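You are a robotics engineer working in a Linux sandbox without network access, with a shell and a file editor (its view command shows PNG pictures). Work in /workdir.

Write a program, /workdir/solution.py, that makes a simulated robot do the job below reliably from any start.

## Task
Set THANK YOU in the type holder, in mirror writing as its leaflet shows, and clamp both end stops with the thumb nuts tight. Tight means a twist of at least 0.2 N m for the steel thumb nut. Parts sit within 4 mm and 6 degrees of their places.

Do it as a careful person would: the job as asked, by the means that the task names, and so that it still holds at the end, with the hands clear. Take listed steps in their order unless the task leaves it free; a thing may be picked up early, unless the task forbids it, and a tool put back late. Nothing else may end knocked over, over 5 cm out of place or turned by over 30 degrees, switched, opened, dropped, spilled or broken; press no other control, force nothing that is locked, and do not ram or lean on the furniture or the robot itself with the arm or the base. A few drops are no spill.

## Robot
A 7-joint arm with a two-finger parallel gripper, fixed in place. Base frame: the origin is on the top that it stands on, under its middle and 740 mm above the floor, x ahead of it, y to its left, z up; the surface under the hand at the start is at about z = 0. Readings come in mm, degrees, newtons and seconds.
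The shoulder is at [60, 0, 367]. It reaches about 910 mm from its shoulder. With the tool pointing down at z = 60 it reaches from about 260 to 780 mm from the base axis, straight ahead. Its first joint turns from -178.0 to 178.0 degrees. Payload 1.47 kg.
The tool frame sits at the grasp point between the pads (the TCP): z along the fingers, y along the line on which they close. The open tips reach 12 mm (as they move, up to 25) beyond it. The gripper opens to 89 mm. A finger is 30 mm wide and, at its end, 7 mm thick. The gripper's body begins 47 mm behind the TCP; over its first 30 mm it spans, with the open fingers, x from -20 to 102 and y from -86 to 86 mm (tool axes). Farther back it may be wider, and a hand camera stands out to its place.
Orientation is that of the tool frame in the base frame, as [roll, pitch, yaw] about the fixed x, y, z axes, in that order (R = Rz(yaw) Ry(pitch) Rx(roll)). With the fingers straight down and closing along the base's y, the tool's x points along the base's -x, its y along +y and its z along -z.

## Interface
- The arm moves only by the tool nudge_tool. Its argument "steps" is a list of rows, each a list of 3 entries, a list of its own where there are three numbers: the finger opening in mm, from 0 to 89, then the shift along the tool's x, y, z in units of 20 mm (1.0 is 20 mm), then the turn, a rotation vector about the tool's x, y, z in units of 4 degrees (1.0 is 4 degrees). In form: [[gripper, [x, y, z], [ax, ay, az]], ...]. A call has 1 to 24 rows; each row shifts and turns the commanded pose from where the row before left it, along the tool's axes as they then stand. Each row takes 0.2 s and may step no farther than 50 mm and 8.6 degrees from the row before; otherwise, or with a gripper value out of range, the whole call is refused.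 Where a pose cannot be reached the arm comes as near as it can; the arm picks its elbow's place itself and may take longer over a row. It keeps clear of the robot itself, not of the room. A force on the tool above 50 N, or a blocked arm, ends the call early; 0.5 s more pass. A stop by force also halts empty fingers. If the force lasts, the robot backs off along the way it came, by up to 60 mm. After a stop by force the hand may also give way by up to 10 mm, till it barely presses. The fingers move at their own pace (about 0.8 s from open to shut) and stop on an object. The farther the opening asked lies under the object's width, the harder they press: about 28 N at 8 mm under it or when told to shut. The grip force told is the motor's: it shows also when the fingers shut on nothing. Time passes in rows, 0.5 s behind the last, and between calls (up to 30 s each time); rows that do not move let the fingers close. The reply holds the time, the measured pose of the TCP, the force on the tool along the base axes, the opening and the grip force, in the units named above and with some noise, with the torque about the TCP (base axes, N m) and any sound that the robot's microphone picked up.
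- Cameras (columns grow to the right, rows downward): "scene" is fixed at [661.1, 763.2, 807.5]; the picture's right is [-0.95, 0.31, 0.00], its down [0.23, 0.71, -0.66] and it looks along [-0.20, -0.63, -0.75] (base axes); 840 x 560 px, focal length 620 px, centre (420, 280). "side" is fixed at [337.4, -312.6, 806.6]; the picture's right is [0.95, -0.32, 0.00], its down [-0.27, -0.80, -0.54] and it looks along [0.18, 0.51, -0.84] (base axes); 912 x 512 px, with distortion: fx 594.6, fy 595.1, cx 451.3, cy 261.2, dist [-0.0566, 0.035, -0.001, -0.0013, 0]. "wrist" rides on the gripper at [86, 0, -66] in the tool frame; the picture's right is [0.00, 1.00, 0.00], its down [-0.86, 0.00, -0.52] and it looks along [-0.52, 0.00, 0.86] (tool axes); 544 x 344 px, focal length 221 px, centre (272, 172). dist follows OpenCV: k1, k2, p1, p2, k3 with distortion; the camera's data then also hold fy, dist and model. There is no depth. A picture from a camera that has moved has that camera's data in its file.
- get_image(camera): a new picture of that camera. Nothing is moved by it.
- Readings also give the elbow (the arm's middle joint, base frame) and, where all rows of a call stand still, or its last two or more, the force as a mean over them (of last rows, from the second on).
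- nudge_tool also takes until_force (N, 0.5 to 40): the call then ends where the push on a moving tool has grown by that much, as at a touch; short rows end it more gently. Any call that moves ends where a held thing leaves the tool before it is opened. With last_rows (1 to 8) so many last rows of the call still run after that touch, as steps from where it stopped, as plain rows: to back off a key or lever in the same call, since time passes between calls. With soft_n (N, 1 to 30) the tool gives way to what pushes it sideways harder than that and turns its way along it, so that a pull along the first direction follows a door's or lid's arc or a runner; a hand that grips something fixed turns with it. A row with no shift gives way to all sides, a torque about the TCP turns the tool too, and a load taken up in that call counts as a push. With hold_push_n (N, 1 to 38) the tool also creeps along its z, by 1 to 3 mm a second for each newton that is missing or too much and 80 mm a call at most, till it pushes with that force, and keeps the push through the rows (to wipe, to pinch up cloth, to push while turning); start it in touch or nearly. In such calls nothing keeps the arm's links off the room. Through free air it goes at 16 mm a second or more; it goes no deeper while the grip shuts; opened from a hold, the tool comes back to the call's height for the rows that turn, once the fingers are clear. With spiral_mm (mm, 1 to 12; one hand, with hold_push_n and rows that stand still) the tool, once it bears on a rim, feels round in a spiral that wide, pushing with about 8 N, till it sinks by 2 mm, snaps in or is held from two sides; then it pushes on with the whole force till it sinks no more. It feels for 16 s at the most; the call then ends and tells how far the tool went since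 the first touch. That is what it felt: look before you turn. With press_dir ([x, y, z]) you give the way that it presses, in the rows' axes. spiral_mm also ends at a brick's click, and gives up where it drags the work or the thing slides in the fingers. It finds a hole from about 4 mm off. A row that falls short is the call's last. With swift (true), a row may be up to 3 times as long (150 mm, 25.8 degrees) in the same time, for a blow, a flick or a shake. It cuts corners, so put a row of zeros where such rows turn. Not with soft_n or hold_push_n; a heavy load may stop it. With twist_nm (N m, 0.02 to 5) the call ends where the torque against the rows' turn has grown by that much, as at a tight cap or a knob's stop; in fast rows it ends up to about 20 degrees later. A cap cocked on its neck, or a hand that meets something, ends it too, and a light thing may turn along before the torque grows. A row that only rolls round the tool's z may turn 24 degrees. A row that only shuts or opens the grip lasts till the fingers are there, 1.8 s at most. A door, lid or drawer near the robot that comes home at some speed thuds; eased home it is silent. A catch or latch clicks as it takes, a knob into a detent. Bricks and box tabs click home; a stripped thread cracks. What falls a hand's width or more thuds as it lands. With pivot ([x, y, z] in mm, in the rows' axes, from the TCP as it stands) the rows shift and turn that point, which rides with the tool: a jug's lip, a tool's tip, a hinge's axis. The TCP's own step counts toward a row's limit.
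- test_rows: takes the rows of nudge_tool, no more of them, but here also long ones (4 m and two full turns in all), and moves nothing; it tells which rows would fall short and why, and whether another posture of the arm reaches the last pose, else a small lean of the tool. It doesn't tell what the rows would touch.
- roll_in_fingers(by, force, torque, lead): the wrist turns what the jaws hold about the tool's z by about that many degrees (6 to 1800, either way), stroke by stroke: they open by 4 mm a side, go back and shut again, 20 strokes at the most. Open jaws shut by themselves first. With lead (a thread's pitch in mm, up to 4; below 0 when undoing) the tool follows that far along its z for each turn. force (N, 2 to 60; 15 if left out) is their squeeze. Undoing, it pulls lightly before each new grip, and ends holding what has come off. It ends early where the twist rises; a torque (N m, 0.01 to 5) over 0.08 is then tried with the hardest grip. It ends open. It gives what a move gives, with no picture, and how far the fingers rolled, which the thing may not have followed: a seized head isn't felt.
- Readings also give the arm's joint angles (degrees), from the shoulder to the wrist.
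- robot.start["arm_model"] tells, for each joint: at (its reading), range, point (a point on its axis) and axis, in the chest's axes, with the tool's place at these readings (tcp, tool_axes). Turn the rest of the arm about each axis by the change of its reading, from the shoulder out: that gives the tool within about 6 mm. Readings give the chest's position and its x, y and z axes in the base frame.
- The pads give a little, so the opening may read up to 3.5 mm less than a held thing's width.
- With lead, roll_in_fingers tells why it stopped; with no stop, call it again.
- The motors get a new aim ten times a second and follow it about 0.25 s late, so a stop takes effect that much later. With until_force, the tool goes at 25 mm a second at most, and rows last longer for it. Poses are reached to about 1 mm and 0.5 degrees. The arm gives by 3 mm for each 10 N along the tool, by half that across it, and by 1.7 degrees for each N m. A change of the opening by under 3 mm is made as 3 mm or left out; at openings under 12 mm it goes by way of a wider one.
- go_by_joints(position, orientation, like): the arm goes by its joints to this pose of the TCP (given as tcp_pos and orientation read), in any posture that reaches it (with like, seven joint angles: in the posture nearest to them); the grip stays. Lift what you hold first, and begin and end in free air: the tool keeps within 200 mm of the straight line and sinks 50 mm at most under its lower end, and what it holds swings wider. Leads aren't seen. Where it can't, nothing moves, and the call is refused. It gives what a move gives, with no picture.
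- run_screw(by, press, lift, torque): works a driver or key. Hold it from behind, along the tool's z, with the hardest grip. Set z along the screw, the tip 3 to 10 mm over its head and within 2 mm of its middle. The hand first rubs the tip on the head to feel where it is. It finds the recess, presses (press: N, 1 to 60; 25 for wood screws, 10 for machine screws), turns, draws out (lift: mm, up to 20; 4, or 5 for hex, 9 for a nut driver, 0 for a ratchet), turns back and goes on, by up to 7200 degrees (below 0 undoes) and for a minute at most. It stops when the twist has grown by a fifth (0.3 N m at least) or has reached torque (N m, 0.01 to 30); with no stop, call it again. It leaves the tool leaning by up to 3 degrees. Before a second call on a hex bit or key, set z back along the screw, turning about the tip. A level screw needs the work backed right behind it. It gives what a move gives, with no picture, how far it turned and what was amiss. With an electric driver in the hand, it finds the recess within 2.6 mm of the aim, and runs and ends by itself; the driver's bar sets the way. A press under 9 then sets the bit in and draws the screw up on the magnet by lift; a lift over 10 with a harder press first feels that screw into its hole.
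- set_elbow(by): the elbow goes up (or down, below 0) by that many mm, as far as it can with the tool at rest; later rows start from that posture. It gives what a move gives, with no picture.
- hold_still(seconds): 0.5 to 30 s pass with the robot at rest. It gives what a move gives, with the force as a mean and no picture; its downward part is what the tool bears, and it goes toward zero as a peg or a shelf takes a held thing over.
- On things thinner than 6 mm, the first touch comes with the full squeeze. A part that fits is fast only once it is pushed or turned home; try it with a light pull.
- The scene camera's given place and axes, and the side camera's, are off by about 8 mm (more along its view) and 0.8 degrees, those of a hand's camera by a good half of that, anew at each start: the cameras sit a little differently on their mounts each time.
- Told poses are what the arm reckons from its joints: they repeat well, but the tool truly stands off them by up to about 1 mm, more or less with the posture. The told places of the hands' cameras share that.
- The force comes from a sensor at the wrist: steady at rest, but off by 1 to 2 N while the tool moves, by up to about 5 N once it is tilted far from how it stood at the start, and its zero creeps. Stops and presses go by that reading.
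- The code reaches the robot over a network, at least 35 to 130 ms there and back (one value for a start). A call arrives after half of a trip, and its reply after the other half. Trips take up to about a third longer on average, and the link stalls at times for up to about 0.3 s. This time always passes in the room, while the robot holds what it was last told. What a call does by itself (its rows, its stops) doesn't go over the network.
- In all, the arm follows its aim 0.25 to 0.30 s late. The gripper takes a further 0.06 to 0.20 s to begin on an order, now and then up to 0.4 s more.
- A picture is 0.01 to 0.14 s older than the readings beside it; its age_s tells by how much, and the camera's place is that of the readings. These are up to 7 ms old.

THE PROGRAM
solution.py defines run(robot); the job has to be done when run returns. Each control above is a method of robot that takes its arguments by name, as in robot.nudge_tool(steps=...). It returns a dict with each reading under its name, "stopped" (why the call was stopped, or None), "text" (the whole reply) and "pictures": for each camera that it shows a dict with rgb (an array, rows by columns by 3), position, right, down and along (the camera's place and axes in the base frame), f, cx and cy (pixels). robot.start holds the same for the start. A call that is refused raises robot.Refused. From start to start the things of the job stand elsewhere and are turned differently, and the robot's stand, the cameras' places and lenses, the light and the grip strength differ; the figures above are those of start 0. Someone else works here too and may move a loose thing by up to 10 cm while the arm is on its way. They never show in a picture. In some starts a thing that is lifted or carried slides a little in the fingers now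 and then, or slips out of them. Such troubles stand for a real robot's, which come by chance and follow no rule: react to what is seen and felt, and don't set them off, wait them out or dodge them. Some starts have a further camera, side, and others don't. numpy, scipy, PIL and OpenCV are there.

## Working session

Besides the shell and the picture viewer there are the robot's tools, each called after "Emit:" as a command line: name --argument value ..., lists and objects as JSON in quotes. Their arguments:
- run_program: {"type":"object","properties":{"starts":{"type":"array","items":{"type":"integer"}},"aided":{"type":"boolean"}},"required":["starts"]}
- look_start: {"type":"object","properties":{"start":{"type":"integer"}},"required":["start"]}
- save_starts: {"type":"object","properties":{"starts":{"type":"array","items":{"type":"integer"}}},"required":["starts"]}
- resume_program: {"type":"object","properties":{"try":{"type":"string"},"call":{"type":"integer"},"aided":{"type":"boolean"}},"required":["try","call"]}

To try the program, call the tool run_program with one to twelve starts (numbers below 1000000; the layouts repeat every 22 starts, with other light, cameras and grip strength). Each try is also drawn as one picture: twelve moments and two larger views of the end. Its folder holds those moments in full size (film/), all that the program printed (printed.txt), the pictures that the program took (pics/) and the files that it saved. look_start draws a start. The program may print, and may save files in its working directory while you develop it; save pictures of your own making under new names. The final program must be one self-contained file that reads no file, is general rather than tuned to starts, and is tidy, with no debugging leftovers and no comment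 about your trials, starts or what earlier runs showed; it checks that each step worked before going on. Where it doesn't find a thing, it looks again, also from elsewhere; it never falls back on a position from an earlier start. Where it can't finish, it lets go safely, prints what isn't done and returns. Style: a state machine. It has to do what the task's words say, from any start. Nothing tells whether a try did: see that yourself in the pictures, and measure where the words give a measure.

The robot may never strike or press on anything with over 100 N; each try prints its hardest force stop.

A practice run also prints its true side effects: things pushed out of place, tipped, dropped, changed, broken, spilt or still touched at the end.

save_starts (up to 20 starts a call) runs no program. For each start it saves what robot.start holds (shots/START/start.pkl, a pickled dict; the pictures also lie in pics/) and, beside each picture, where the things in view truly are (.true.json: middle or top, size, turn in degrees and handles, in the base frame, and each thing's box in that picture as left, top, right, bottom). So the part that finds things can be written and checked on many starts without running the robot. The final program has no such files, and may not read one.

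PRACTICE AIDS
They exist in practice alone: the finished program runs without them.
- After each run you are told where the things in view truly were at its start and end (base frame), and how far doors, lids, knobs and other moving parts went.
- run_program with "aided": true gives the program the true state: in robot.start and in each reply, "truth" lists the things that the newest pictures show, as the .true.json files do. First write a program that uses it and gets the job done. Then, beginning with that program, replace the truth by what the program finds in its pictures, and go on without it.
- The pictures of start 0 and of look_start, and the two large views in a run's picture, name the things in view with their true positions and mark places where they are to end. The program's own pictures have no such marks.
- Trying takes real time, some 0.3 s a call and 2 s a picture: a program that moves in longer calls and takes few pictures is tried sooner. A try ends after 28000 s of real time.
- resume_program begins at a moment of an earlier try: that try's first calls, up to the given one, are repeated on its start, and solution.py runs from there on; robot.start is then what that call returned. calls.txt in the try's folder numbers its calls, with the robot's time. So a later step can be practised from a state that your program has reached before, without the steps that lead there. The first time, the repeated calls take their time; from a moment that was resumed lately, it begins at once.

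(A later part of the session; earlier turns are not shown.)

```bash
cd /workdir && wc -l dev/src/*.py && cat dev/src/10_geometry.py dev/src/20_parts.py dev/src/30_arm.py
```

```text
   74 dev/src/10_geometry.py
   78 dev/src/20_parts.py
  131 dev/src/30_arm.py
  125 dev/src/40_view.py
   92 dev/src/45_holder.py
  160 dev/src/50_shapes.py
   52 dev/src/55_fallen.py
  170 dev/src/60_robot.py
  114 dev/src/65_room.py
  200 dev/src/70_plans.py
  361 dev/src/80_job.py
 1557 total
"""Sets THANK YOU in the type holder and clamps the end stops. Units: mm, degrees, N."""
import collections
import functools
import itertools

import cv2
import numpy as np
from scipy.ndimage import gaussian_filter1d
from scipy.optimize import least_squares
from scipy.spatial.transform import Rotation

# ---------------------------------------------------------------- poses

X, Y, Z = np.eye(3)
norm = np.linalg.norm


def shift(*xyz):
    pose = np.eye(4)
    pose[:3, 3] = np.hstack(xyz)
    return pose


def turn(axis, degrees):
    x, y, z = axis
    cross = np.array([[0, -z, y], [z, 0, -x], [-y, x, 0]])
    angle = np.radians(degrees)
    pose = np.eye(4)
    pose[:3, :3] += np.sin(angle) * cross + (1 - np.cos(angle)) * cross @ cross
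    return pose


def flat(x, y, yaw=0.0, z=0.0):
    return shift(x, y, z) @ turn(Z, yaw)


def inverse(pose):
    back = np.eye(4)
    back[:3, :3] = pose[:3, :3].T
    back[:3, 3] = -pose[:3, 3] @ pose[:3, :3]
    return back


def apply(pose, points):
    return np.asarray(points, float) @ pose[:3, :3].T + pose[:3, 3]


def yaw_of(pose):
    return np.degrees(np.arctan2(pose[1, 0], pose[0, 0]))


def wrap(degrees, period=360):
    return (degrees + period / 2) % period - period / 2


def gap(a, b):
    """Level distance between two poses."""
    return norm(a[:2, 3] - b[:2, 3])


def turn_between(a, b):
    """Rotation vector from pose a to pose b, in degrees about a's axes."""
    return Rotation.from_matrix(a[:3, :3].T @ b[:3, :3]).as_rotvec(degrees=True)


def hand_down(heading, tilt=0.0):
    """Fingers down, camera side towards `heading`, fingers swung to that side by `tilt`."""
    return turn(Z, heading) @ turn(X, 180) @ turn(Y, tilt)


def grid(xs, ys, zs):
    return np.array(list(itertools.product(xs, ys, zs)), float)


# ---------------------------------------------------------------- the things of the job

# A part's frame lies in its middle: x along the channel, y towards the top of the letter, z up.
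LETTER_WIDTHS = dict(T=16, H=16, A=18, N=16, K=18, Y=17, O=18, U=16, E=16, R=17, V=18)
SIZES = {name: (width, 21, 23) for name, width in LETTER_WIDTHS.items()}
SIZES.update(space=(14, 21, 19), stop=(52, 21, 15), nut=(26, 26, 13))
STOP_HOLE, HOLE_RADIUS, RELIEF = 12, 3.6, 1.5

# Outlines of the raised letters as seen on the types, in tenths of a mm. E, R and V are not used.
GLYPHS = dict(
    T="-70,82 70,82 70,52 18,52 18,-82 -18,-82 -18,52 -70,52",
    H="-71,82 -34,82 -34,19 34,19 34,82 71,82 71,-82 34,-82 34,-13 -34,-13 -34,-82 -71,-82",
    A="-80,-82 -21,82 21,82 80,-82 43,-82 30,-42 -30,-42 -43,-82 | -21,-12 0,52 21,-12",
    N="-71,-82 -71,82 -36,82 -36,-42 28,82 71,82 71,-82 36,-82 36,40 -27,-82",
    K="76,82 39,82 39,12 -30,82 -70,82 -5,12 -78,-82 -36,-82 22,-10 39,-24 39,-82 76,-82",
    Y="-76,82 -38,82 0,16 38,82 76,82 19,-14 19,-82 -19,-82 -19,-14",
    O="0,83 30,78 55,64 74,38 81,0 74,-38 55,-64 30,-78 0,-83 -30,-78 -55,-64 -74,-38 -81,0 -74,38 -55,64 -30,78"
      " | 0,54 24,48 39,30 45,0 39,-30 24,-48 0,-54 -24,-48 -39,-30 -45,0 -39,30 -24,48",
    U="-71,82 -35,82 -35,-26 -25,-46 0,-54 25,-46 35,-26 35,82 71,82 71,-28 61,-57 38,-76 0,-83 -38,-76 -61,-57"
      " -71,-28",
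    E="-68,-82 -68,-52 31,-52 31,-14 -56,-14 -56,16 31,16 31,52 -63,52 -63,82 68,82 68,-82",
    R="75,82 -25,82 -54,70 -68,42 -66,15 -54,-2 -35,-13 -77,-82 -37,-82 0,-19 38,-19 38,-82 75,-82"
      " | 38,54 38,8 -14,9 -31,22 -31,40 -16,53",
    V="-79,82 -42,82 0,-49 42,82 79,82 18,-82 -18,-82")

# The holder's frame lies on the table under its middle, with x along the channel.
HOLDER_SIZE, HOLDER_BEVEL = (265, 68, 12), 0.45
CHANNEL_FLOOR, STUD_X = 20, 114.7
SIZES.update(base=HOLDER_SIZE, floor=(150.6, 22, 8), wall=(150.6, 5.8, 15), rail=(265, 4, 4), stud=(6, 6, 25))
HOLDER_PIECES = [("base", shift(0, 0, 6)), ("floor", shift(0, 0, 16))] + [
    (name, turn(Z, end) @ shift(middle)) for end in (0, 180)
    for name, middle in (("wall", (0, 13.9, 19.5)), ("rail", (0, 13, 14)), ("stud", (STUD_X, 0, 24.5)))]


def jobs():
    """(part, its place in the holder's frame), in the leaflet's order. The line runs right to left."""
    line = ["T", "H", "A", "N", "K", "space", "Y", "O", "U"]
    play = 0.2
    edge = (sum(SIZES[name][0] + play for name in line) - play) / 2
    for name in line:
        width, _, height = SIZES[name]
        yield name, shift(edge - width / 2, 0, CHANNEL_FLOOR + height / 2)
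        edge -= width + play
    for end in (0, 180):
        yield "stop", turn(Z, end) @ shift(STUD_X - STOP_HOLE, 0, HOLDER_SIZE[2] + SIZES["stop"][2] / 2)
    for end in (0, 180):
        yield "nut", turn(Z, end) @ shift(STUD_X, 0, HOLDER_SIZE[2] + SIZES["stop"][2] + SIZES["nut"][2] / 2)


@functools.lru_cache(maxsize=None)
def body(name, count=2):
    """Points throughout a part, so many along each side."""
    points = grid(*[np.linspace(-side / 2, side / 2, count) for side in SIZES[name]])
    if name == "nut":
        rim = [apply(turn(Z, angle), points[:count] * (1, 0, 1)) for angle in range(0, 360, 30)]
        points = np.vstack([points * (0.6, 0.6, 1), *rim])
    return points


def turns_to_right(name, pose):
    """How many quarter turns it takes to stand a part upright."""
    up = pose[2, 2] if name in GLYPHS else abs(pose[2, 2])
    return round(np.degrees(np.arccos(np.clip(up, -1, 1))) / 90)


class Thing:
    """A loose thing; its name is None until it has been seen from close by."""

    def __init__(self, name, pose):
        self.name, self.pose = name, pose
        self.looks = 0

    def standing(self):
        """True if it stands on the table the right way up."""
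        up = self.pose[2, 2] if self.name in GLYPHS else abs(self.pose[2, 2])
        return up > 0.999 and abs(self.pose[2, 3] - SIZES[self.name][2] / 2) < 1


# ---------------------------------------------------------------- arm and room

SHOULDER = np.array([60.0, 0.0])
JOINT_RESERVE = (5, 5, 5, 2.5, 5, 5, 10)


def block(pose, size, margin):
    """An obstacle: a box about `pose`, grown by `margin`."""
    return inverse(pose), np.array(size, float) / 2, margin


PLATE = block(shift(-2.5, 40, 85), (275, 350, 30), 4)
POLE = block(shift(-100, 170, 550), (0, 0, 900), 42)
COLUMN = block(shift(60, 0, 230), (0, 0, 260), 72)
TABLE = block(shift(0, 0, -500), (4000, 4000, 1000), 1.5)
STAND = [PLATE, POLE, COLUMN, TABLE]
MAP_CELL, MAP_CELLS = 10, 240


def map_cells(points):
    return tuple(np.clip(np.rint(points[:, :2] / MAP_CELL).astype(int) + MAP_CELLS // 2, 0, MAP_CELLS - 1).T)


def clear_of(points, blocks, radius=0.0):
    """True if balls of `radius` about the points stay out of all blocks."""
    frames, halves, margins = (np.array(column) for column in zip(*blocks))
    middle = points.mean(0)
    away = norm(np.maximum(abs(frames[:, :3, :3] @ middle + frames[:, :3, 3]) - halves, 0), axis=1)
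    near = np.nonzero(away < norm(points - middle, axis=1).max() + margins + radius)[0]
    for i in near[np.argsort(away[near])]:
        outside = np.maximum(abs(apply(frames[i], points)) - halves[i], 0)
        if (outside ** 2).sum(1).min() < (margins[i] + radius) ** 2:
            return False
    return True


class Obstacles:
    """Blocks, and a map of the heights of whatever else stands about."""

    def __init__(self, blocks, heights):
        self.blocks, self.heights = blocks, heights

    def clear(self, points, radius=0.0, stand=STAND):
        heights = self.heights[map_cells(points)]
        return (not ((heights > 0) & (points[:, 2] - radius < heights)).any()
                and clear_of(points, stand + self.blocks, radius))

    def hand_clear(self, pose, opening, radius=0.0):
        return self.clear(apply(pose, hand_points(round(opening))), radius)

    def arm_clear(self, links):
        return self.clear(links, 48, [POLE, TABLE])


def finger_reach(opening):
    """How far the finger tips stand beyond the TCP."""
    return np.interp(opening, (0, 12, 24, 37, 55, 70, 89), (24.5, 25.5, 25.6, 24.6, 22.1, 18.9, 12.5))


def hand_pieces(opening):
    """The hand as convex clouds of points in the tool frame; the first six are the fingers."""
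    tip, pad, knuckle = finger_reach(opening), opening / 2, 58 + opening / 3
    across = np.linspace(-15, 15, 5)
    ends, roots, links = [], [], []
    for side in (np.array([1, 1, 1]), np.array([1, -1, 1])):
        ends.append(grid(across, (pad, pad + 7), np.linspace(tip, tip - 17, 3)) * side)
        roots.append(grid(across, (pad, pad + 14), np.linspace(tip - 19, tip - 40, 3)) * side)
        spine = [(pad + 16, tip - 33), (pad + 4, tip - 45), (pad / 2 + 31, -20), (pad / 3 + 46, -30),
                 (knuckle - 2, -40), (knuckle, -50), (knuckle, -70), (10, -60)]
        links.append(np.array([(x, y, z) for x in (-8, 8) for y, z in spine]) * side)
    body = np.vstack([grid((-half, 0, half), (-50, -25, 0, 25, 50), (z,))
                      for half, z in ((21, -47), (26, -70), (31, -100), (38, -140), (38, -200))])
    box = grid((-58, -33), (-17, 0, 17), (-85, -108, -130))
    camera = np.vstack([grid((72, 87, 103), (-16, 0, 16), (-61, -80, -100)), grid((55,), (0,), (-115,))])
    return ends + roots + links + [body, box, camera]


@functools.lru_cache(maxsize=None)
def hand_points(opening):
    return np.vstack(hand_pieces(opening))


class Kinematics:
    def __init__(self, start):
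        model, chest = start["arm_model"], np.array(start["chest position"])
        self.at = np.array(model["at"])
        self.low, self.high = np.array(model["range"]).T + np.outer((1, -1), JOINT_RESERVE)
        self.points = np.array(model["point"]) + chest
        self.axes = np.array(model["axis"]) / norm(model["axis"], axis=1, keepdims=True)
        self.tool = shift(np.array(model["tcp"]) + chest)
        self.tool[:3, :3] = np.array(model["tool_axes"]).T

    def forward(self, joints):
        """The tool's pose, and a point on and the direction of each joint's axis."""
        pose, points, axes = np.eye(4), [], []
        for point, axis, angle in zip(self.points, self.axes, joints - self.at):
            points.append(apply(pose, point))
            axes.append(pose[:3, :3] @ axis)
            step = turn(axis, angle)
            step[:3, 3] = point - step[:3, :3] @ point
            pose = pose @ step
        return pose @ self.tool, np.array(points), np.array(axes)

    def solve(self, goal, near=None):
        """Joint angles for a tool pose, with the elbow up; None if there are none."""
        wrist = apply(goal, -250 * Z)
        if norm(wrist - self.points[1]) > 740:
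            return None
        joints = near
        if near is None:
            bearing = np.degrees(np.arctan2(wrist[1], wrist[0] - SHOULDER[0]))
            joints = np.array([bearing, 20, 0, 115, 0, 45, wrap(bearing - yaw_of(goal))])
        freedom = np.array([1, 1, 0.3, 1, 1, 1, 1])
        for _ in range(40):
            pose, points, axes = self.forward(joints)
            twist = pose[:3, :3] @ np.radians(turn_between(pose, goal))
            error = np.r_[goal[:3, 3] - pose[:3, 3], 200 * twist]
            if norm(error) < 0.5:
                joints = np.r_[joints[:6], wrap(joints[6])]
                return joints if (joints > self.low).all() and (joints < self.high).all() else None
            jacobian = np.vstack([np.cross(axes, pose[:3, 3] - points).T, 200 * axes.T]) * freedom
            step = freedom * (jacobian.T @ np.linalg.solve(jacobian @ jacobian.T + 60 * np.eye(6), error))
            joints = joints + np.degrees(step) * min(1, 0.4 / abs(step).max())
        return None

    def links(self, joints):
        """Points along the forearm and the wrist."""
        pose, points, _ = self.forward(joints)
        return np.vstack([np.linspace(points[3], points[5], 5), apply(pose, [-220 * Z, -280 * Z])])
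```

```bash
cd /workdir && cat dev/src/40_view.py dev/src/45_holder.py
```

```text
# ---------------------------------------------------------------- pictures

TABLE_COLOUR = np.array([115.0, 140.0, 122.0])


def balanced(rgb):
    """The picture with its colours scaled so that the green table always looks the same."""
    rgb = rgb.astype(np.float32)
    pixels = cv2.blur(rgb, (5, 5))[::3, ::3].reshape(-1, 3)
    red, green, blue = pixels.T
    table = pixels[(red < 0.91 * green) & (blue < green) & (blue > 0.7 * green) & (green > 50)]
    if len(table) < 100:
        return rgb
    colour = np.median(table / table[:, 1:2], axis=0) * np.median(table[:, 1])
    return rgb * (TABLE_COLOUR / colour).astype(np.float32)


class View:
    """A picture, its camera, and what kind of surface each pixel shows."""

    def __init__(self, picture, mount=np.zeros(6)):
        left, _, right = np.linalg.svd(np.array([picture["right"], picture["down"], picture["along"]]).T)
        self.told = shift(picture["position"])
        self.told[:3, :3] = left @ right
        self.focal, self.middle = picture["f"], np.array([picture["cx"], picture["cy"]]) - 0.5
        self.remount(mount)
        self.rgb = balanced(picture["rgb"])
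        red, green, blue = cv2.GaussianBlur(self.rgb, (0, 0), 1.0).transpose(2, 0, 1)
        self.brass = (blue < 0.68 * red - 4) & (red > 0.85 * green)
        self.table = (red < 0.9 * green) & (blue < 0.97 * green) & (blue > 0.7 * green) & (green > 48)
        self.black = (green < 62) & ~self.brass & ~self.table
        self.grey = ~(self.brass | self.table | self.black) & (red > 0.93 * green)
        self.usable = np.ones(red.shape, bool)

    def remount(self, mount):
        """Corrects the told camera pose by a shift and a rotation vector in its own axes."""
        correction = shift(mount[:3])
        correction[:3, :3] = Rotation.from_rotvec(mount[3:], degrees=True).as_matrix()
        self.pose = self.told @ correction
        self.place = self.pose[:3, 3]

    def project(self, points):
        local = (np.asarray(points, float) - self.place) @ self.pose[:3, :3]
        return local[..., :2] / np.maximum(local[..., 2:], 1) * self.focal + self.middle

    def point_at(self, pixel, height):
        ray = self.pose[:3, :3] @ np.r_[(np.asarray(pixel) - self.middle) / self.focal, 1]
        return self.place + ray * (height - self.place[2]) / min(ray[2], -0.01)

    def sample(self, layer, points):
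        """A layer's values at world points; 0 outside the picture and behind the hand."""
        column, row = np.moveaxis(np.rint(self.project(points)).astype(int), -1, 0)
        inside = (column >= 0) & (column < layer.shape[1]) & (row >= 0) & (row < layer.shape[0])
        row, column = row * inside, column * inside
        return layer[row, column] * (inside & self.usable[row, column])

    def mask(self, points, grow=0):
        """The pixels within the outline of a convex cloud of points."""
        image = np.zeros(self.usable.shape, np.uint8)
        hull = cv2.convexHull(np.rint(self.project(points)).clip(-9000, 9000).astype(np.int32))
        cv2.fillConvexPoly(image, hull, 1)
        if grow:
            cv2.polylines(image, [hull], True, int(grow > 0), 2 * abs(grow))
        return image > 0

    def covered(self, solids, grow):
        """The pixels that show any of these (name, pose)."""
        pixels = np.zeros_like(self.usable)
        for name, pose in solids:
            pixels |= self.mask(apply(pose, body(name, 3)), grow)
        return pixels


def best_poses(score, guesses, count, steps):
    """Refines the best few (x, y, yaw) guesses; gives the best pose and its score."""
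    scores = np.concatenate([score(chunk) for chunk in np.array_split(guesses, len(guesses) // 4000 + 1)])
    found = guesses[np.argsort(-scores)[:count]]
    around = grid(*[(0, -1, 1)] * 3)
    for scale in (1, 1, 0.5, 0.5, 0.5, 0.25, 0.25, 0.25, 0.12, 0.12):
        tries = found[:, None] + around * steps * scale
        scores = score(tries.reshape(-1, 3)).reshape(len(found), -1)
        found = tries[np.arange(len(found)), scores.argmax(1)]
    return flat(*found[scores.max(1).argmax()]), scores.max()


def placed(guesses, points):
    """Model points in the world, for each (x, y, yaw) guess."""
    x, y, yaw = guesses.T[:, :, None]
    cos, sin = np.cos(np.radians(yaw)), np.sin(np.radians(yaw))
    a, b, c = points.T
    return np.stack(np.broadcast_arrays(x + cos * a - sin * b, y + sin * a + cos * b, c), -1)


def pale_shape_score(views, inside, outside):
    """Scores guesses of a pale thing: `inside` points pale and `outside` points on bare table."""
    def score(guesses):
        inner, outer = placed(guesses, inside), placed(guesses, outside)
        pale = sum(v.sample(v.grey, inner).mean(1) - v.sample(v.table, inner).mean(1) for v in views)
        bare = sum(v.sample(v.table, outer).mean(1) for v in views)
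        seen = sum(v.sample(v.usable, outer).mean(1) for v in views)
        return np.maximum(pale, 0) * bare / np.maximum(seen, 1) ** 2
    return score


# The leaflet's frame lies in the middle of its lower edge, with x towards its back.
LEAFLET_SIZE = (297, 420)
LEAFLET_FACE = turn(Y, -63)


def find_leaflet(views, near=None):
    length, width = LEAFLET_SIZE
    sides = np.array([-1, 1]) * width / 2
    inside = apply(LEAFLET_FACE, grid((6, 20, 70, 150, length - 15), np.linspace(*sides * 0.96, 7), (0,)))
    outside = np.vstack([grid((-6, -20, -45), np.linspace(*sides * 1.15, 9), (0,)),
                         grid((3, 12), np.r_[sides * 1.08, sides * 1.2], (0,))])
    if near is None:
        guesses = grid(np.arange(-300, 900, 25), np.arange(-800, 800, 25), np.arange(-180, 180, 8))
        away = guesses[:, :2] - SHOULDER
        facing = abs(wrap(guesses[:, 2] - np.degrees(np.arctan2(away[:, 1], away[:, 0])))) < 80
        guesses = guesses[facing & (norm(away, axis=1) > 280) & (norm(away, axis=1) < 850)]
    else:
        guesses = np.r_[near[:2, 3], yaw_of(near)] + grid((-20, 0, 20), (-20, 0, 20), (-3, 0, 3))
    return best_poses(pale_shape_score(views, inside, outside), guesses, 30, (12, 12, 4))


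def find_holder(views, leaflet=None, near=None):
    """The holder's pose to a few mm, and how well it matches (1 at best)."""
    length, width, top = HOLDER_SIZE
    inside = grid(np.linspace(-1, 1, 9) * (length / 2 - 6), np.array([-1, 0, 1]) * (width / 2 - 6), (top,))
    outside = np.vstack([grid(np.linspace(-1, 1, 7) * length / 2, (-width / 2 - 12, width / 2 + 12), (6,)),
                         grid((-length / 2 - 12, length / 2 + 12), np.linspace(-1, 1, 5) * width / 2, (6,))])
    if near is None:
        spots = grid(np.arange(-200, 850, 12), np.arange(-750, 750, 12), (top,))
        spots = spots[sum(view.sample(view.grey, spots) for view in views) > 0]
        back, aside, _ = apply(inverse(leaflet), spots).T
        spots = spots[(norm(spots[:, :2] - SHOULDER, axis=1) < 750) & (back < np.where(abs(aside) < 280, -10, 170))]
        guesses = np.vstack([spots * (1, 1, 0) + yaw * Z for yaw in range(0, 180, 9)])
    else:
        guesses = np.r_[near[:2, 3], yaw_of(near)] + grid(*[(-16, 0, 16)] * 2, (-4, 0, 4))
    return best_poses(pale_shape_score(views, inside, outside), guesses, 12, (6, 6, 3))


def holder_rim(view, holder, reach):
    """Points of the rim of the holder's base: in its frame, and as pixels with their normals."""
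    length, width, top = HOLDER_SIZE
    beside_rails = np.r_[np.linspace(-31, -21, 6), np.linspace(21, 31, 6)]
    lengthwise = np.linspace(-1, 1, 53) * (length / 2 - 4)
    points, tangents = [], []
    for yaw, out, along in zip((0, 90, 180, 270), (length, width) * 2, (beside_rails, lengthwise) * 2):
        points.append(apply(turn(Z, yaw), grid((out / 2 - HOLDER_BEVEL,), along, (top,))))
        tangents.append(np.tile(apply(turn(Z, yaw), Y), (len(along), 1)))
    points = np.vstack(points)
    pixels = view.project(apply(holder, points))
    tangents = view.project(apply(holder, points + np.vstack(tangents))) - pixels
    tangents /= norm(tangents, axis=1, keepdims=True) + 1e-9
    normals = tangents[:, ::-1] * (-1, 1)
    blur = 0.8 + reach / 6
    offsets = np.arange(-reach - 2 * blur, reach + 2 * blur, 0.5)
    taps = (pixels[:, None, None] + normals[:, None, None] * offsets[:, None, None]
            + tangents[:, None, None] * np.arange(-2, 3)[:, None]).astype(np.float32)

    def profile(layer):
        maps = taps.reshape(len(points), -1, 2)
        return cv2.remap(layer.astype(np.float32), maps, None, cv2.INTER_LINEAR).reshape(taps.shape[:3]).mean(2)

    red, green, _ = view.rgb.transpose(2, 0, 1)
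    paleness = profile(red - green * TABLE_COLOUR[0] / TABLE_COLOUR[1])
    fall = -gaussian_filter1d(paleness, 2 * blur, axis=1, order=1, mode="nearest") * 5 * blur
    peak = np.where(abs(offsets) <= reach, fall, -np.inf).argmax(1)
    each = np.arange(len(points))
    before, at, after = (fall[each, peak + i] for i in (-1, 0, 1))
    found = offsets[peak] + 0.25 * (before - after) / np.minimum(before - 2 * at + after, -1e-6)
    good = ((at > 5) & (at >= before) & (at >= after) & (profile(view.usable & ~view.brass).min(1) > 0.99)
            & (profile(view.grey)[:, 0] > 0.5))
    return points[good], (pixels + normals * found[:, None])[good], normals[good]


def rim_errors(view, holder, rim):
    points, pixels, normals = rim
    return ((view.project(apply(holder, points)) - pixels) * normals).sum(1)


def fit_holder(view, holder, reaches=(8, 3)):
    """Refines the holder's pose along what the picture shows of it; None if it isn't there."""
    start, change = holder, np.zeros(3)
    for reach in reaches:
        rim = holder_rim(view, holder, reach)
        if len(rim[0]) < 20:
            return None
        change = least_squares(lambda c: np.r_[rim_errors(view, start @ flat(*c), rim), 0.1 * c],
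                               change, loss="soft_l1", f_scale=0.4).x
        holder = start @ flat(*change)
    return holder if np.median(abs(rim_errors(view, holder, rim))) < 0.8 else None


def calibrate(views, holder):
    """The wrist camera's true mount and the holder's pose from several views; also the error in pixels."""
    rims = [holder_rim(view, find_holder([view], near=holder)[0], 16) for view in views]

    def errors(values):
        for view in views:
            view.remount(values[:6])
        pose = holder @ flat(*values[6:9])
        return np.concatenate([rim_errors(view, pose, rim) + values[9] for view, rim in zip(views, rims)]
                              + [values * (0.02, 0.02, 0.02, 0.3, 0.3, 0.3, 0, 0, 0, 1)])

    values = np.zeros(10)
    for reach in (8, 3, 3):
        values = least_squares(errors, values, loss="soft_l1", f_scale=0.4).x
        errors(values)
        rims = [holder_rim(view, holder @ flat(*values[6:9]), reach) for view in views]
    result = least_squares(errors, values, loss="soft_l1", f_scale=0.4)
    fewest = min(len(rim[0]) for rim in rims)
    error = np.percentile(abs(errors(result.x)), 75) if fewest > 25 else np.inf
    return result.x[:6], holder @ flat(*result.x[6:9]), error
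```

```bash
cd /workdir && cat dev/src/50_shapes.py dev/src/55_fallen.py dev/src/60_robot.py
```

```text
# ---------------------------------------------------------------- measuring parts

@functools.lru_cache(maxsize=None)
def glyph_image(name, blur):
    """The letter's face at 10 pixels a mm, with its middle at (150, 150)."""
    image = np.zeros((301, 301), np.float32)
    outlines = [[pair.split(",") for pair in outline.split()] for outline in GLYPHS[name].split("|")]
    cv2.fillPoly(image, [np.array(outline).astype(np.int32) + 150 for outline in outlines], 1)
    return cv2.GaussianBlur(image, (0, 0), blur)


def soft(depth):
    """How much of a pixel is covered that lies this many pixels inside an edge."""
    return 0.5 + 0.5 * np.tanh(depth / 0.9)


def grown(mask, pixels):
    return cv2.dilate(mask.astype(np.uint8), np.ones((2 * pixels + 1,) * 2)) > 0


def spun(pose, degrees):
    """The pose turned about the vertical through it."""
    return shift(pose[:3, 3]) @ turn(Z, degrees) @ shift(-pose[:3, 3]) @ pose


class Patch:
    """Some pixels of a picture, to which a part is fitted: it is drawn in free colours among the known solids."""

    CHANNELS = np.array([[0.12, 1.0, 0.3], [0.12, -0.82, 0.3], [0.12, 0.0, -0.6]], np.float32)

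    def __init__(self, view, mask, solids=()):
        self.view = view
        rows, columns = (index[::len(index) // 2500 + 1] for index in np.nonzero(mask & view.usable))
        self.pixels = np.c_[columns, rows].astype(float)
        colours = view.rgb @ self.CHANNELS
        self.colours = colours[rows, columns]
        rays = np.c_[(self.pixels - view.middle) / view.focal, np.ones(len(rows))] @ view.pose[:3, :3].T
        self.rays = rays / norm(rays, axis=1, keepdims=True)
        self.ramps = ((self.pixels - self.pixels.mean(0)) / 20).T
        self.floor = view.place - self.rays * view.place[2] / np.minimum(self.rays[:, 2:], -0.01)

        # What lies round the patch, shadows and all, is carried on into it.
        around = np.dstack([colours, np.ones(mask.shape, np.float32)]) * (~mask & view.usable)[..., None]
        around = (cv2.GaussianBlur(around, (19, 19), 3) + 1e-3 * cv2.blur(around, (61, 61)))[rows, columns]
        backdrop = [np.ones(len(rows)), *(around[:, :3] / (around[:, 3:] + 1e-12) / 20).T, *self.ramps]
        drawn = [entry for entry in (self.draw(*solid) for solid in solids) if entry[0].sum() > 10]
        self.depth = np.full(len(rows), np.inf)
        for cover, layers, depth in drawn:
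            shows = np.prod([1 - other * (nearer < depth) for other, _, nearer in drawn], axis=0)
            backdrop += [layer * shows for layer in layers if layer @ shows > 5]
            self.depth = np.where(cover > 0.5, np.minimum(self.depth, depth), self.depth)
        self.backdrop = np.array(backdrop)
        self.contrast = norm(self.unexplained(self.backdrop))

    def unexplained(self, design):
        colours = np.linalg.solve(design @ design.T + 0.01 * np.eye(len(design)), design @ self.colours)
        return (self.colours - design.T @ colours).ravel()

    def draw(self, name, pose):
        """The pixels' cover by a solid, by each of its faces (largest first) and marks, and its distance."""
        half = np.array(SIZES[name]) / 2
        eye, rays = apply(inverse(pose), self.view.place), self.rays @ pose[:3, :3] + 1e-9
        scale = self.view.focal / norm(eye)
        depth = ((-np.sign(rays) * half - eye) / rays).max(1)
        near, far = (eye[:2] + rays[:, :2] * (side * half[2] - eye[2]) / rays[:, 2:]
                     for side in np.sign(eye[2]) * np.array([1, -1]))
        if name == "nut":
            part = np.clip((near * (near - far)).sum(1) / (((far - near) ** 2).sum(1) + 1e-9), 0, 1)
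            whole = soft((half[0] - norm(near + (far - near) * part[:, None], axis=1)) * scale)
            faces = [soft((half[0] - 0.4 - norm(near, axis=1)) * scale) * (abs(eye[2]) > half[2])]
            faces.append(whole - faces[0])
        else:
            drop = RELIEF * Z / 2 * (name in GLYPHS)
            faces = [np.zeros(len(rays))] if (abs(eye) <= half).all() else []
            for axis in np.nonzero(abs(eye) > half)[0]:
                sights = FACE_CORNERS[axis, eye[axis] > 0] * (half - drop) - drop - eye
                inward = np.cross(sights[[1, 2, 3, 0]], sights)
                faces.append(soft(rays @ (inward.T * self.view.focal / norm(inward, axis=1))).prod(1))
        layers = sorted(faces, key=lambda cover: -cover.sum())
        if name in ("nut", "stop") and abs(eye[2]) > half[2]:
            hole = (STOP_HOLE * (name == "stop"), 0)
            layers.append(soft((HOLE_RADIUS - norm(near - hole, axis=1)) * scale))
        if name in GLYPHS and eye[2] > half[2]:
            places = np.clip(near[None] * 10 + 150, 0, 300).astype(np.float32)
            layers.append(cv2.remap(glyph_image(name, round(7 / scale) + 1), places, None, cv2.INTER_LINEAR)[0])
        return sum(faces), layers, depth

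    def errors(self, name, pose):
        cover, layers, depth = self.draw(name, pose)
        shows = soft(self.depth + 3 - depth)
        behind = 1 - cover * shows
        outside = np.maximum(abs(apply(inverse(pose), self.floor)) - np.array(SIZES[name]) / 2, 0)
        away = norm(self.floor - pose[:3, 3], axis=1) - 14 if name == "nut" else norm(outside, axis=1)
        shadow = np.exp(-np.maximum(away, 0) / 4)
        return self.unexplained(np.vstack([self.backdrop * behind, shadow * behind, np.array(layers) * shows,
                                           self.ramps * layers[0] * shows]))


FACE_CORNERS = {(axis, side > 0): np.roll([(side, a, b * side) for a, b in ((1, 1), (-1, 1), (-1, -1), (1, -1))], axis, 1)
                for axis in range(3) for side in (1, -1)}


def misfit(patches, name, pose):
    """What share of the patches' contrast a part leaves unexplained."""
    return norm([norm(patch.errors(name, pose)) for patch in patches]) / norm([patch.contrast for patch in patches])


def fit(patches, name, posed, freedoms, rounds=6):
    """The misfit and the pose of the best among posed(values), from values of zero on."""
    def errors_at(values):
        pose = posed(values)
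        return np.concatenate([patch.errors(name, pose) for patch in patches])

    values = np.zeros(freedoms)
    errors = errors_at(values)
    for _ in range(rounds):
        slopes = np.array([errors_at(values + 0.1 * unit) - errors for unit in np.eye(freedoms)]) / 0.1
        step = -np.linalg.solve(slopes @ slopes.T + 60 * np.eye(freedoms), slopes @ errors)
        errors, values = min(((errors_at(tried), tried) for tried in (values + step, values + 2.5 * step)),
                             key=lambda entry: norm(entry[0]))
        if norm(step) < 0.03:
            break
    return norm(errors) / norm([patch.contrast for patch in patches]), posed(values)


def settle(patches, name, pose):
    """Fits a part that may be shifted and turned on its support."""
    return fit(patches, name, lambda v: shift(v[0], v[1], 0) @ spun(pose, 2 * v[2] * (name != "nut")), 3)


def recognise(patch):
    """The (misfit, pose, name) of each reading of a patch as an upright part, best first."""
    view, middle = patch.view, patch.pixels.mean(0)
    readings = []
    for name, yaws in (("nut", (0,)), ("stop", range(0, 180, 12)), ("space", range(0, 180, 15))):
        height = SIZES[name][2]
        guesses = [flat(*view.point_at(middle, height * share)[:2], yaw, height / 2)
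                   for share in (0.5, 0.75, 1) for yaw in yaws]
        readings.append((*settle([patch], name, min(guesses, key=lambda pose: misfit([patch], name, pose))), name))
        if name == "stop":
            readings.append((*settle([patch], name, spun(readings[-1][1], 180)), name))
    start = shift(view.point_at(middle, SIZES["O"][2] / 2))
    guesses = [(name, spun(start, yaw)) for name in GLYPHS for yaw in range(0, 360, 15)]
    for name, pose in sorted(guesses, key=lambda guess: misfit([patch], *guess))[:8]:
        readings.append((*settle([patch], name, pose), name))
    return sorted(readings, key=lambda entry: entry[0])


def blobs(view, pixels):
    """(mask, place on the table) of each lump among these pixels that is about as large as a part."""
    solid = (pixels & view.usable).astype(np.uint8)
    for operation in (cv2.MORPH_CLOSE, cv2.MORPH_OPEN):
        solid = cv2.morphologyEx(solid, operation, np.ones((3, 3)))
    count, labels, stats, middles = cv2.connectedComponentsWithStats(solid)
    for label in range(1, count):
        spot = view.point_at(middles[label], 10)
        depth = (spot - view.place) @ view.pose[:3, 2]
        area = stats[label, cv2.CC_STAT_AREA] * (depth / view.focal) ** 2 * depth / norm(spot - view.place)
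        if 100 < area < 3500 and stats[label, cv2.CC_STAT_AREA] > 25:
            yield labels == label, spot
def lying(name, pose):
    """The pose tipped onto the nearest face, on the table."""
    axis = 2 if name == "nut" else abs(pose[2, :3]).argmax()
    up = pose[:3, axis] * np.sign(pose[2, axis])
    level = shift(pose[:2, 3], SIZES[name][axis] / 2)
    level[:3, :3] = Rotation.align_vectors([Z], [up])[0].as_matrix() @ pose[:3, :3]
    return level


def tumbled(pose, values):
    """The pose shifted, and turned about its middle, by six values."""
    moved = shift(pose[:3, 3] + values[:3])
    moved[:3, :3] = Rotation.from_rotvec(4 * values[3:], degrees=True).as_matrix() @ pose[:3, :3]
    return moved


def turned_over(pose, rotations):
    for rotation in rotations.as_matrix():
        other = pose.copy()
        other[:3, :3] = pose[:3, :3] @ rotation
        yield other


def locate(patches, name, spot):
    """The misfit and the pose of a part that lies near a point, any way up."""
    def best(poses, count):
        return sorted(poses, key=lambda pose: misfit(patches, name, pose))[:count]

    def refined(poses, rounds):
        found = [fit(patches, name, functools.partial(tumbled, pose), 6, rounds) for pose in poses]
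        return sorted(found, key=lambda entry: entry[0])

    orientations = Rotation.random(60 if name == "nut" else 240, random_state=1)
    found = refined(best(turned_over(shift(spot), orientations), 3), 4)
    found += refined(best(turned_over(shift(found[0][1][:3, 3]), orientations), 5), 6)
    pose = min(found, key=lambda entry: entry[0])[1]
    score, pose = refined(best(turned_over(pose, Rotation.create_group("O")), 5), 8)[0]
    level_score, level = settle(patches, name, lying(name, pose))
    if level_score < 1.12 * score:
        score, pose = level_score, level
    return score, pose @ turn(X, 180 * (name not in GLYPHS and pose[2, 2] < 0))


def has_slid(before, after, pixels):
    """True if the edges within these pixels have moved between two pictures from the hand."""
    first, second = (np.sqrt(norm(cv2.Sobel(cv2.GaussianBlur(np.sqrt(view.rgb), (0, 0), 0.8), cv2.CV_32F, 0, 1), axis=2))
                     for view in (before, after))
    rows, columns = np.nonzero(pixels & before.usable)
    match = {by: np.corrcoef(first[rows, columns], second[rows + by, columns])[0, 1] for by in range(-15, 16)}
    moved = max(match, key=match.get)
    dbg('  slide', moved, match[moved])  #D
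    return abs(moved) > 1 or match[moved] < 0.5
# ---------------------------------------------------------------- moving

class Stuck(Exception):
    """The job cannot go on."""


class Slipped(Exception):
    """What the fingers held is gone."""


class Arm:
    """The robot's controls, and the search for clear ways."""

    CAMERA = np.array([86.0, 0.0, -66.0])

    def __init__(self, robot):
        self.robot = robot
        self.kinematics = Kinematics(robot.start)
        self.mount = np.zeros(6)
        self.load = None
        self.read(robot.start)
        self.opening = min(self.width, 89)
        self.aim = self.pose

    def read(self, reply):
        self.pose = shift(reply["tcp_pos"])
        self.pose[:3, :3] = Rotation.from_euler("xyz", reply["orientation"], degrees=True).as_matrix()
        self.joints = np.array(reply["joint angles"])
        self.width = reply["gripper_width"]
        self.twist = reply["ft_torque"][2]
        self.force = np.array(reply["wrist_force"])  #D
        self.stopped = reply["stopped"]
        if self.stopped:
            self.aim = self.pose
        if self.load is not None and (self.width < 8 or "left the tool" in (self.stopped or "")):
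            self.load, self.aim = None, self.pose
            raise Slipped

    def rows(self, rows, **options):
        self.read(self.robot.nudge_tool(steps=rows, **options))

    def grip(self, opening):
        self.opening = opening
        self.rows([[opening, [0, 0, 0], [0, 0, 0]]])

    def slide(self, goal, step=20.0, **options):
        """A straight move from the commanded pose; False if it was stopped."""
        way, twist = goal[:3, 3] - self.aim[:3, 3], turn_between(self.aim, goal)
        count = int(max(1, np.ceil(norm(way) / step), np.ceil(norm(twist) / 6)))
        rows = []
        for i in range(count):
            axes = self.aim[:3, :3] @ Rotation.from_rotvec(twist * i / count, degrees=True).as_matrix()
            rows.append([self.opening, (way @ axes / count / 20).tolist(), (twist / count / 4).tolist()])
        for first in range(0, count, 24):
            self.rows(rows[first:first + 24], **options)
            if self.stopped:
                return False
        self.aim = goal
        return True

    def roll(self, degrees, step=24, sink=0.0, **options):
        """Turns the hand about its own axis, sinking so many mm a row; False if it was stopped."""
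        count = int(np.ceil(abs(degrees) / step))
        if count:
            self.rows([[self.opening, [0, 0, sink / 20], [0, 0, degrees / count / 4]]] * count, **options)
            self.aim = self.pose
        return not (count and self.stopped)

    def feel_in(self):
        """Lets what bears on a rim feel its way round until it sinks in."""
        self.rows([[self.opening, [0, 0, 0], [0, 0, 0]]] * 4, hold_push_n=6, spiral_mm=3)
        self.aim = self.pose

    def look(self):
        view = View(self.robot.get_image(camera="wrist")["pictures"]["wrist"], self.mount)
        for piece in hand_pieces(self.width)[:6]:
            view.usable &= ~view.mask(apply(self.pose, piece), 5 if self.mount.any() else 18)
        return view

    def posture(self, poses, obstacles, opening):
        """Joint angles for the first of these poses, if all of them can be reached and are clear."""
        if not all(obstacles.hand_clear(pose, opening) for pose in poses):
            return None
        found = [None]
        for pose in poses:
            joints = self.kinematics.solve(pose, found[-1])
            if joints is None or not obstacles.arm_clear(self.kinematics.links(joints)):
                return None
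            found.append(joints)
        return found[1] if np.ptp(found[1:], axis=0).max() < 45 else None

    def effort(self, joints):
        """How long the way to this posture is."""
        return norm((joints - self.joints) * (1.5, 1.5, 1, 1, 0.7, 0.7, 0.45))

    def leg(self, start, end, obstacles):
        """Stops along a straight way in joint space, or None if that way isn't clear."""
        count = int(norm((end - start) * (3, 3, 3, 2, 1, 1, 0.7)) / 9) + 2
        track = []
        for i, joints in enumerate(np.linspace(start, end, count + 1)[1:-1]):
            pose = self.kinematics.forward(joints)[0]
            slack = min(8, i, count - 2 - i)
            if not (obstacles.hand_clear(pose, self.width, slack) and obstacles.arm_clear(self.kinematics.links(joints))
                    and (self.load is None or obstacles.clear(apply(pose, self.load), slack))):
                return None
            track.append(pose[:3, 3])
        ends = [self.kinematics.forward(joints)[0][:3, 3] for joints in (start, end)]
        middle = track[len(track) // 2]
        if norm(middle - np.mean(ends, axis=0)) < 130 and middle[2] > min(ends[0][2], ends[1][2]) - 30:
            return [end]
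        half = (start + end) / 2
        first, second = self.leg(start, half, obstacles), self.leg(half, end, obstacles)
        return first and second and first + second

    def raised(self, joints, height, obstacles):
        """A posture about above the given one that a clear leg leads to."""
        pose = self.kinematics.forward(joints)[0]
        if pose[2, 3] >= height:
            return joints
        outward = np.r_[pose[:2, 3] - SHOULDER, 0] / norm(pose[:2, 3] - SHOULDER)
        for out in (0, -40, 40, -90, 90, -160):
            above = self.kinematics.solve(shift(out * outward + (height - pose[2, 3]) * Z) @ pose, joints)
            if above is not None and abs(above[6] - joints[6]) < 90 and self.leg(joints, above, obstacles):
                return above
        return None

    def route(self, joints, obstacles):
        for height in (0, 115, 150, 220, 320):
            vias = [self.raised(self.joints, height, obstacles), self.raised(joints, height, obstacles)]
            if vias[0] is None or vias[1] is None:
                continue
            stops = [self.joints, *vias, joints]
            legs = [self.leg(a, b, obstacles) for a, b in zip(stops, stops[1:]) if a is not b]
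            if all(legs):
                return sum(legs, [])
        return None

    def travel(self, goal, joints, obstacles):
        """Goes to a pose in the given posture by a clear way; False if it didn't get there."""
        stops = self.route(joints, obstacles)
        for stop in stops or ():
            pose = goal if stop is stops[-1] else self.kinematics.forward(stop)[0]
            angles = Rotation.from_matrix(pose[:3, :3]).as_euler("xyz", degrees=True)
            try:
                self.read(self.robot.go_by_joints(position=pose[:3, 3].tolist(), orientation=angles.tolist(),
                                                  like=stop.tolist()))
            except self.robot.Refused:
                return False
            self.aim = self.pose.copy()
            if self.stopped:
                return False
            self.aim[:3, 3] = pose[:3, 3]
        return stops is not None

    def viewpoints(self, target, distance, obstacles, headings=range(0, 360, 30)):
        """Clear poses that show a point in the upper middle of the picture, best first."""
        found = []
        for heading, tilt in itertools.product(headings, (0, 18, -15, -30, 35, 55)):
            axes = hand_down(heading, tilt)
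            ray = apply(axes @ turn(Y, -18), Z)
            camera = target - distance * ray
            if not clear_of(np.linspace(camera, target, 25), [PLATE], 16):
                continue
            pose = shift(camera - apply(axes, self.CAMERA)) @ axes
            joints = self.posture([pose], obstacles, self.width) if obstacles.hand_clear(pose, self.width, 8) else None
            if joints is not None:
                found.append((self.effort(joints) + 4 * abs(tilt - 3), pose, joints))
        return [entry[1:] for entry in sorted(found, key=lambda entry: entry[0])]
```

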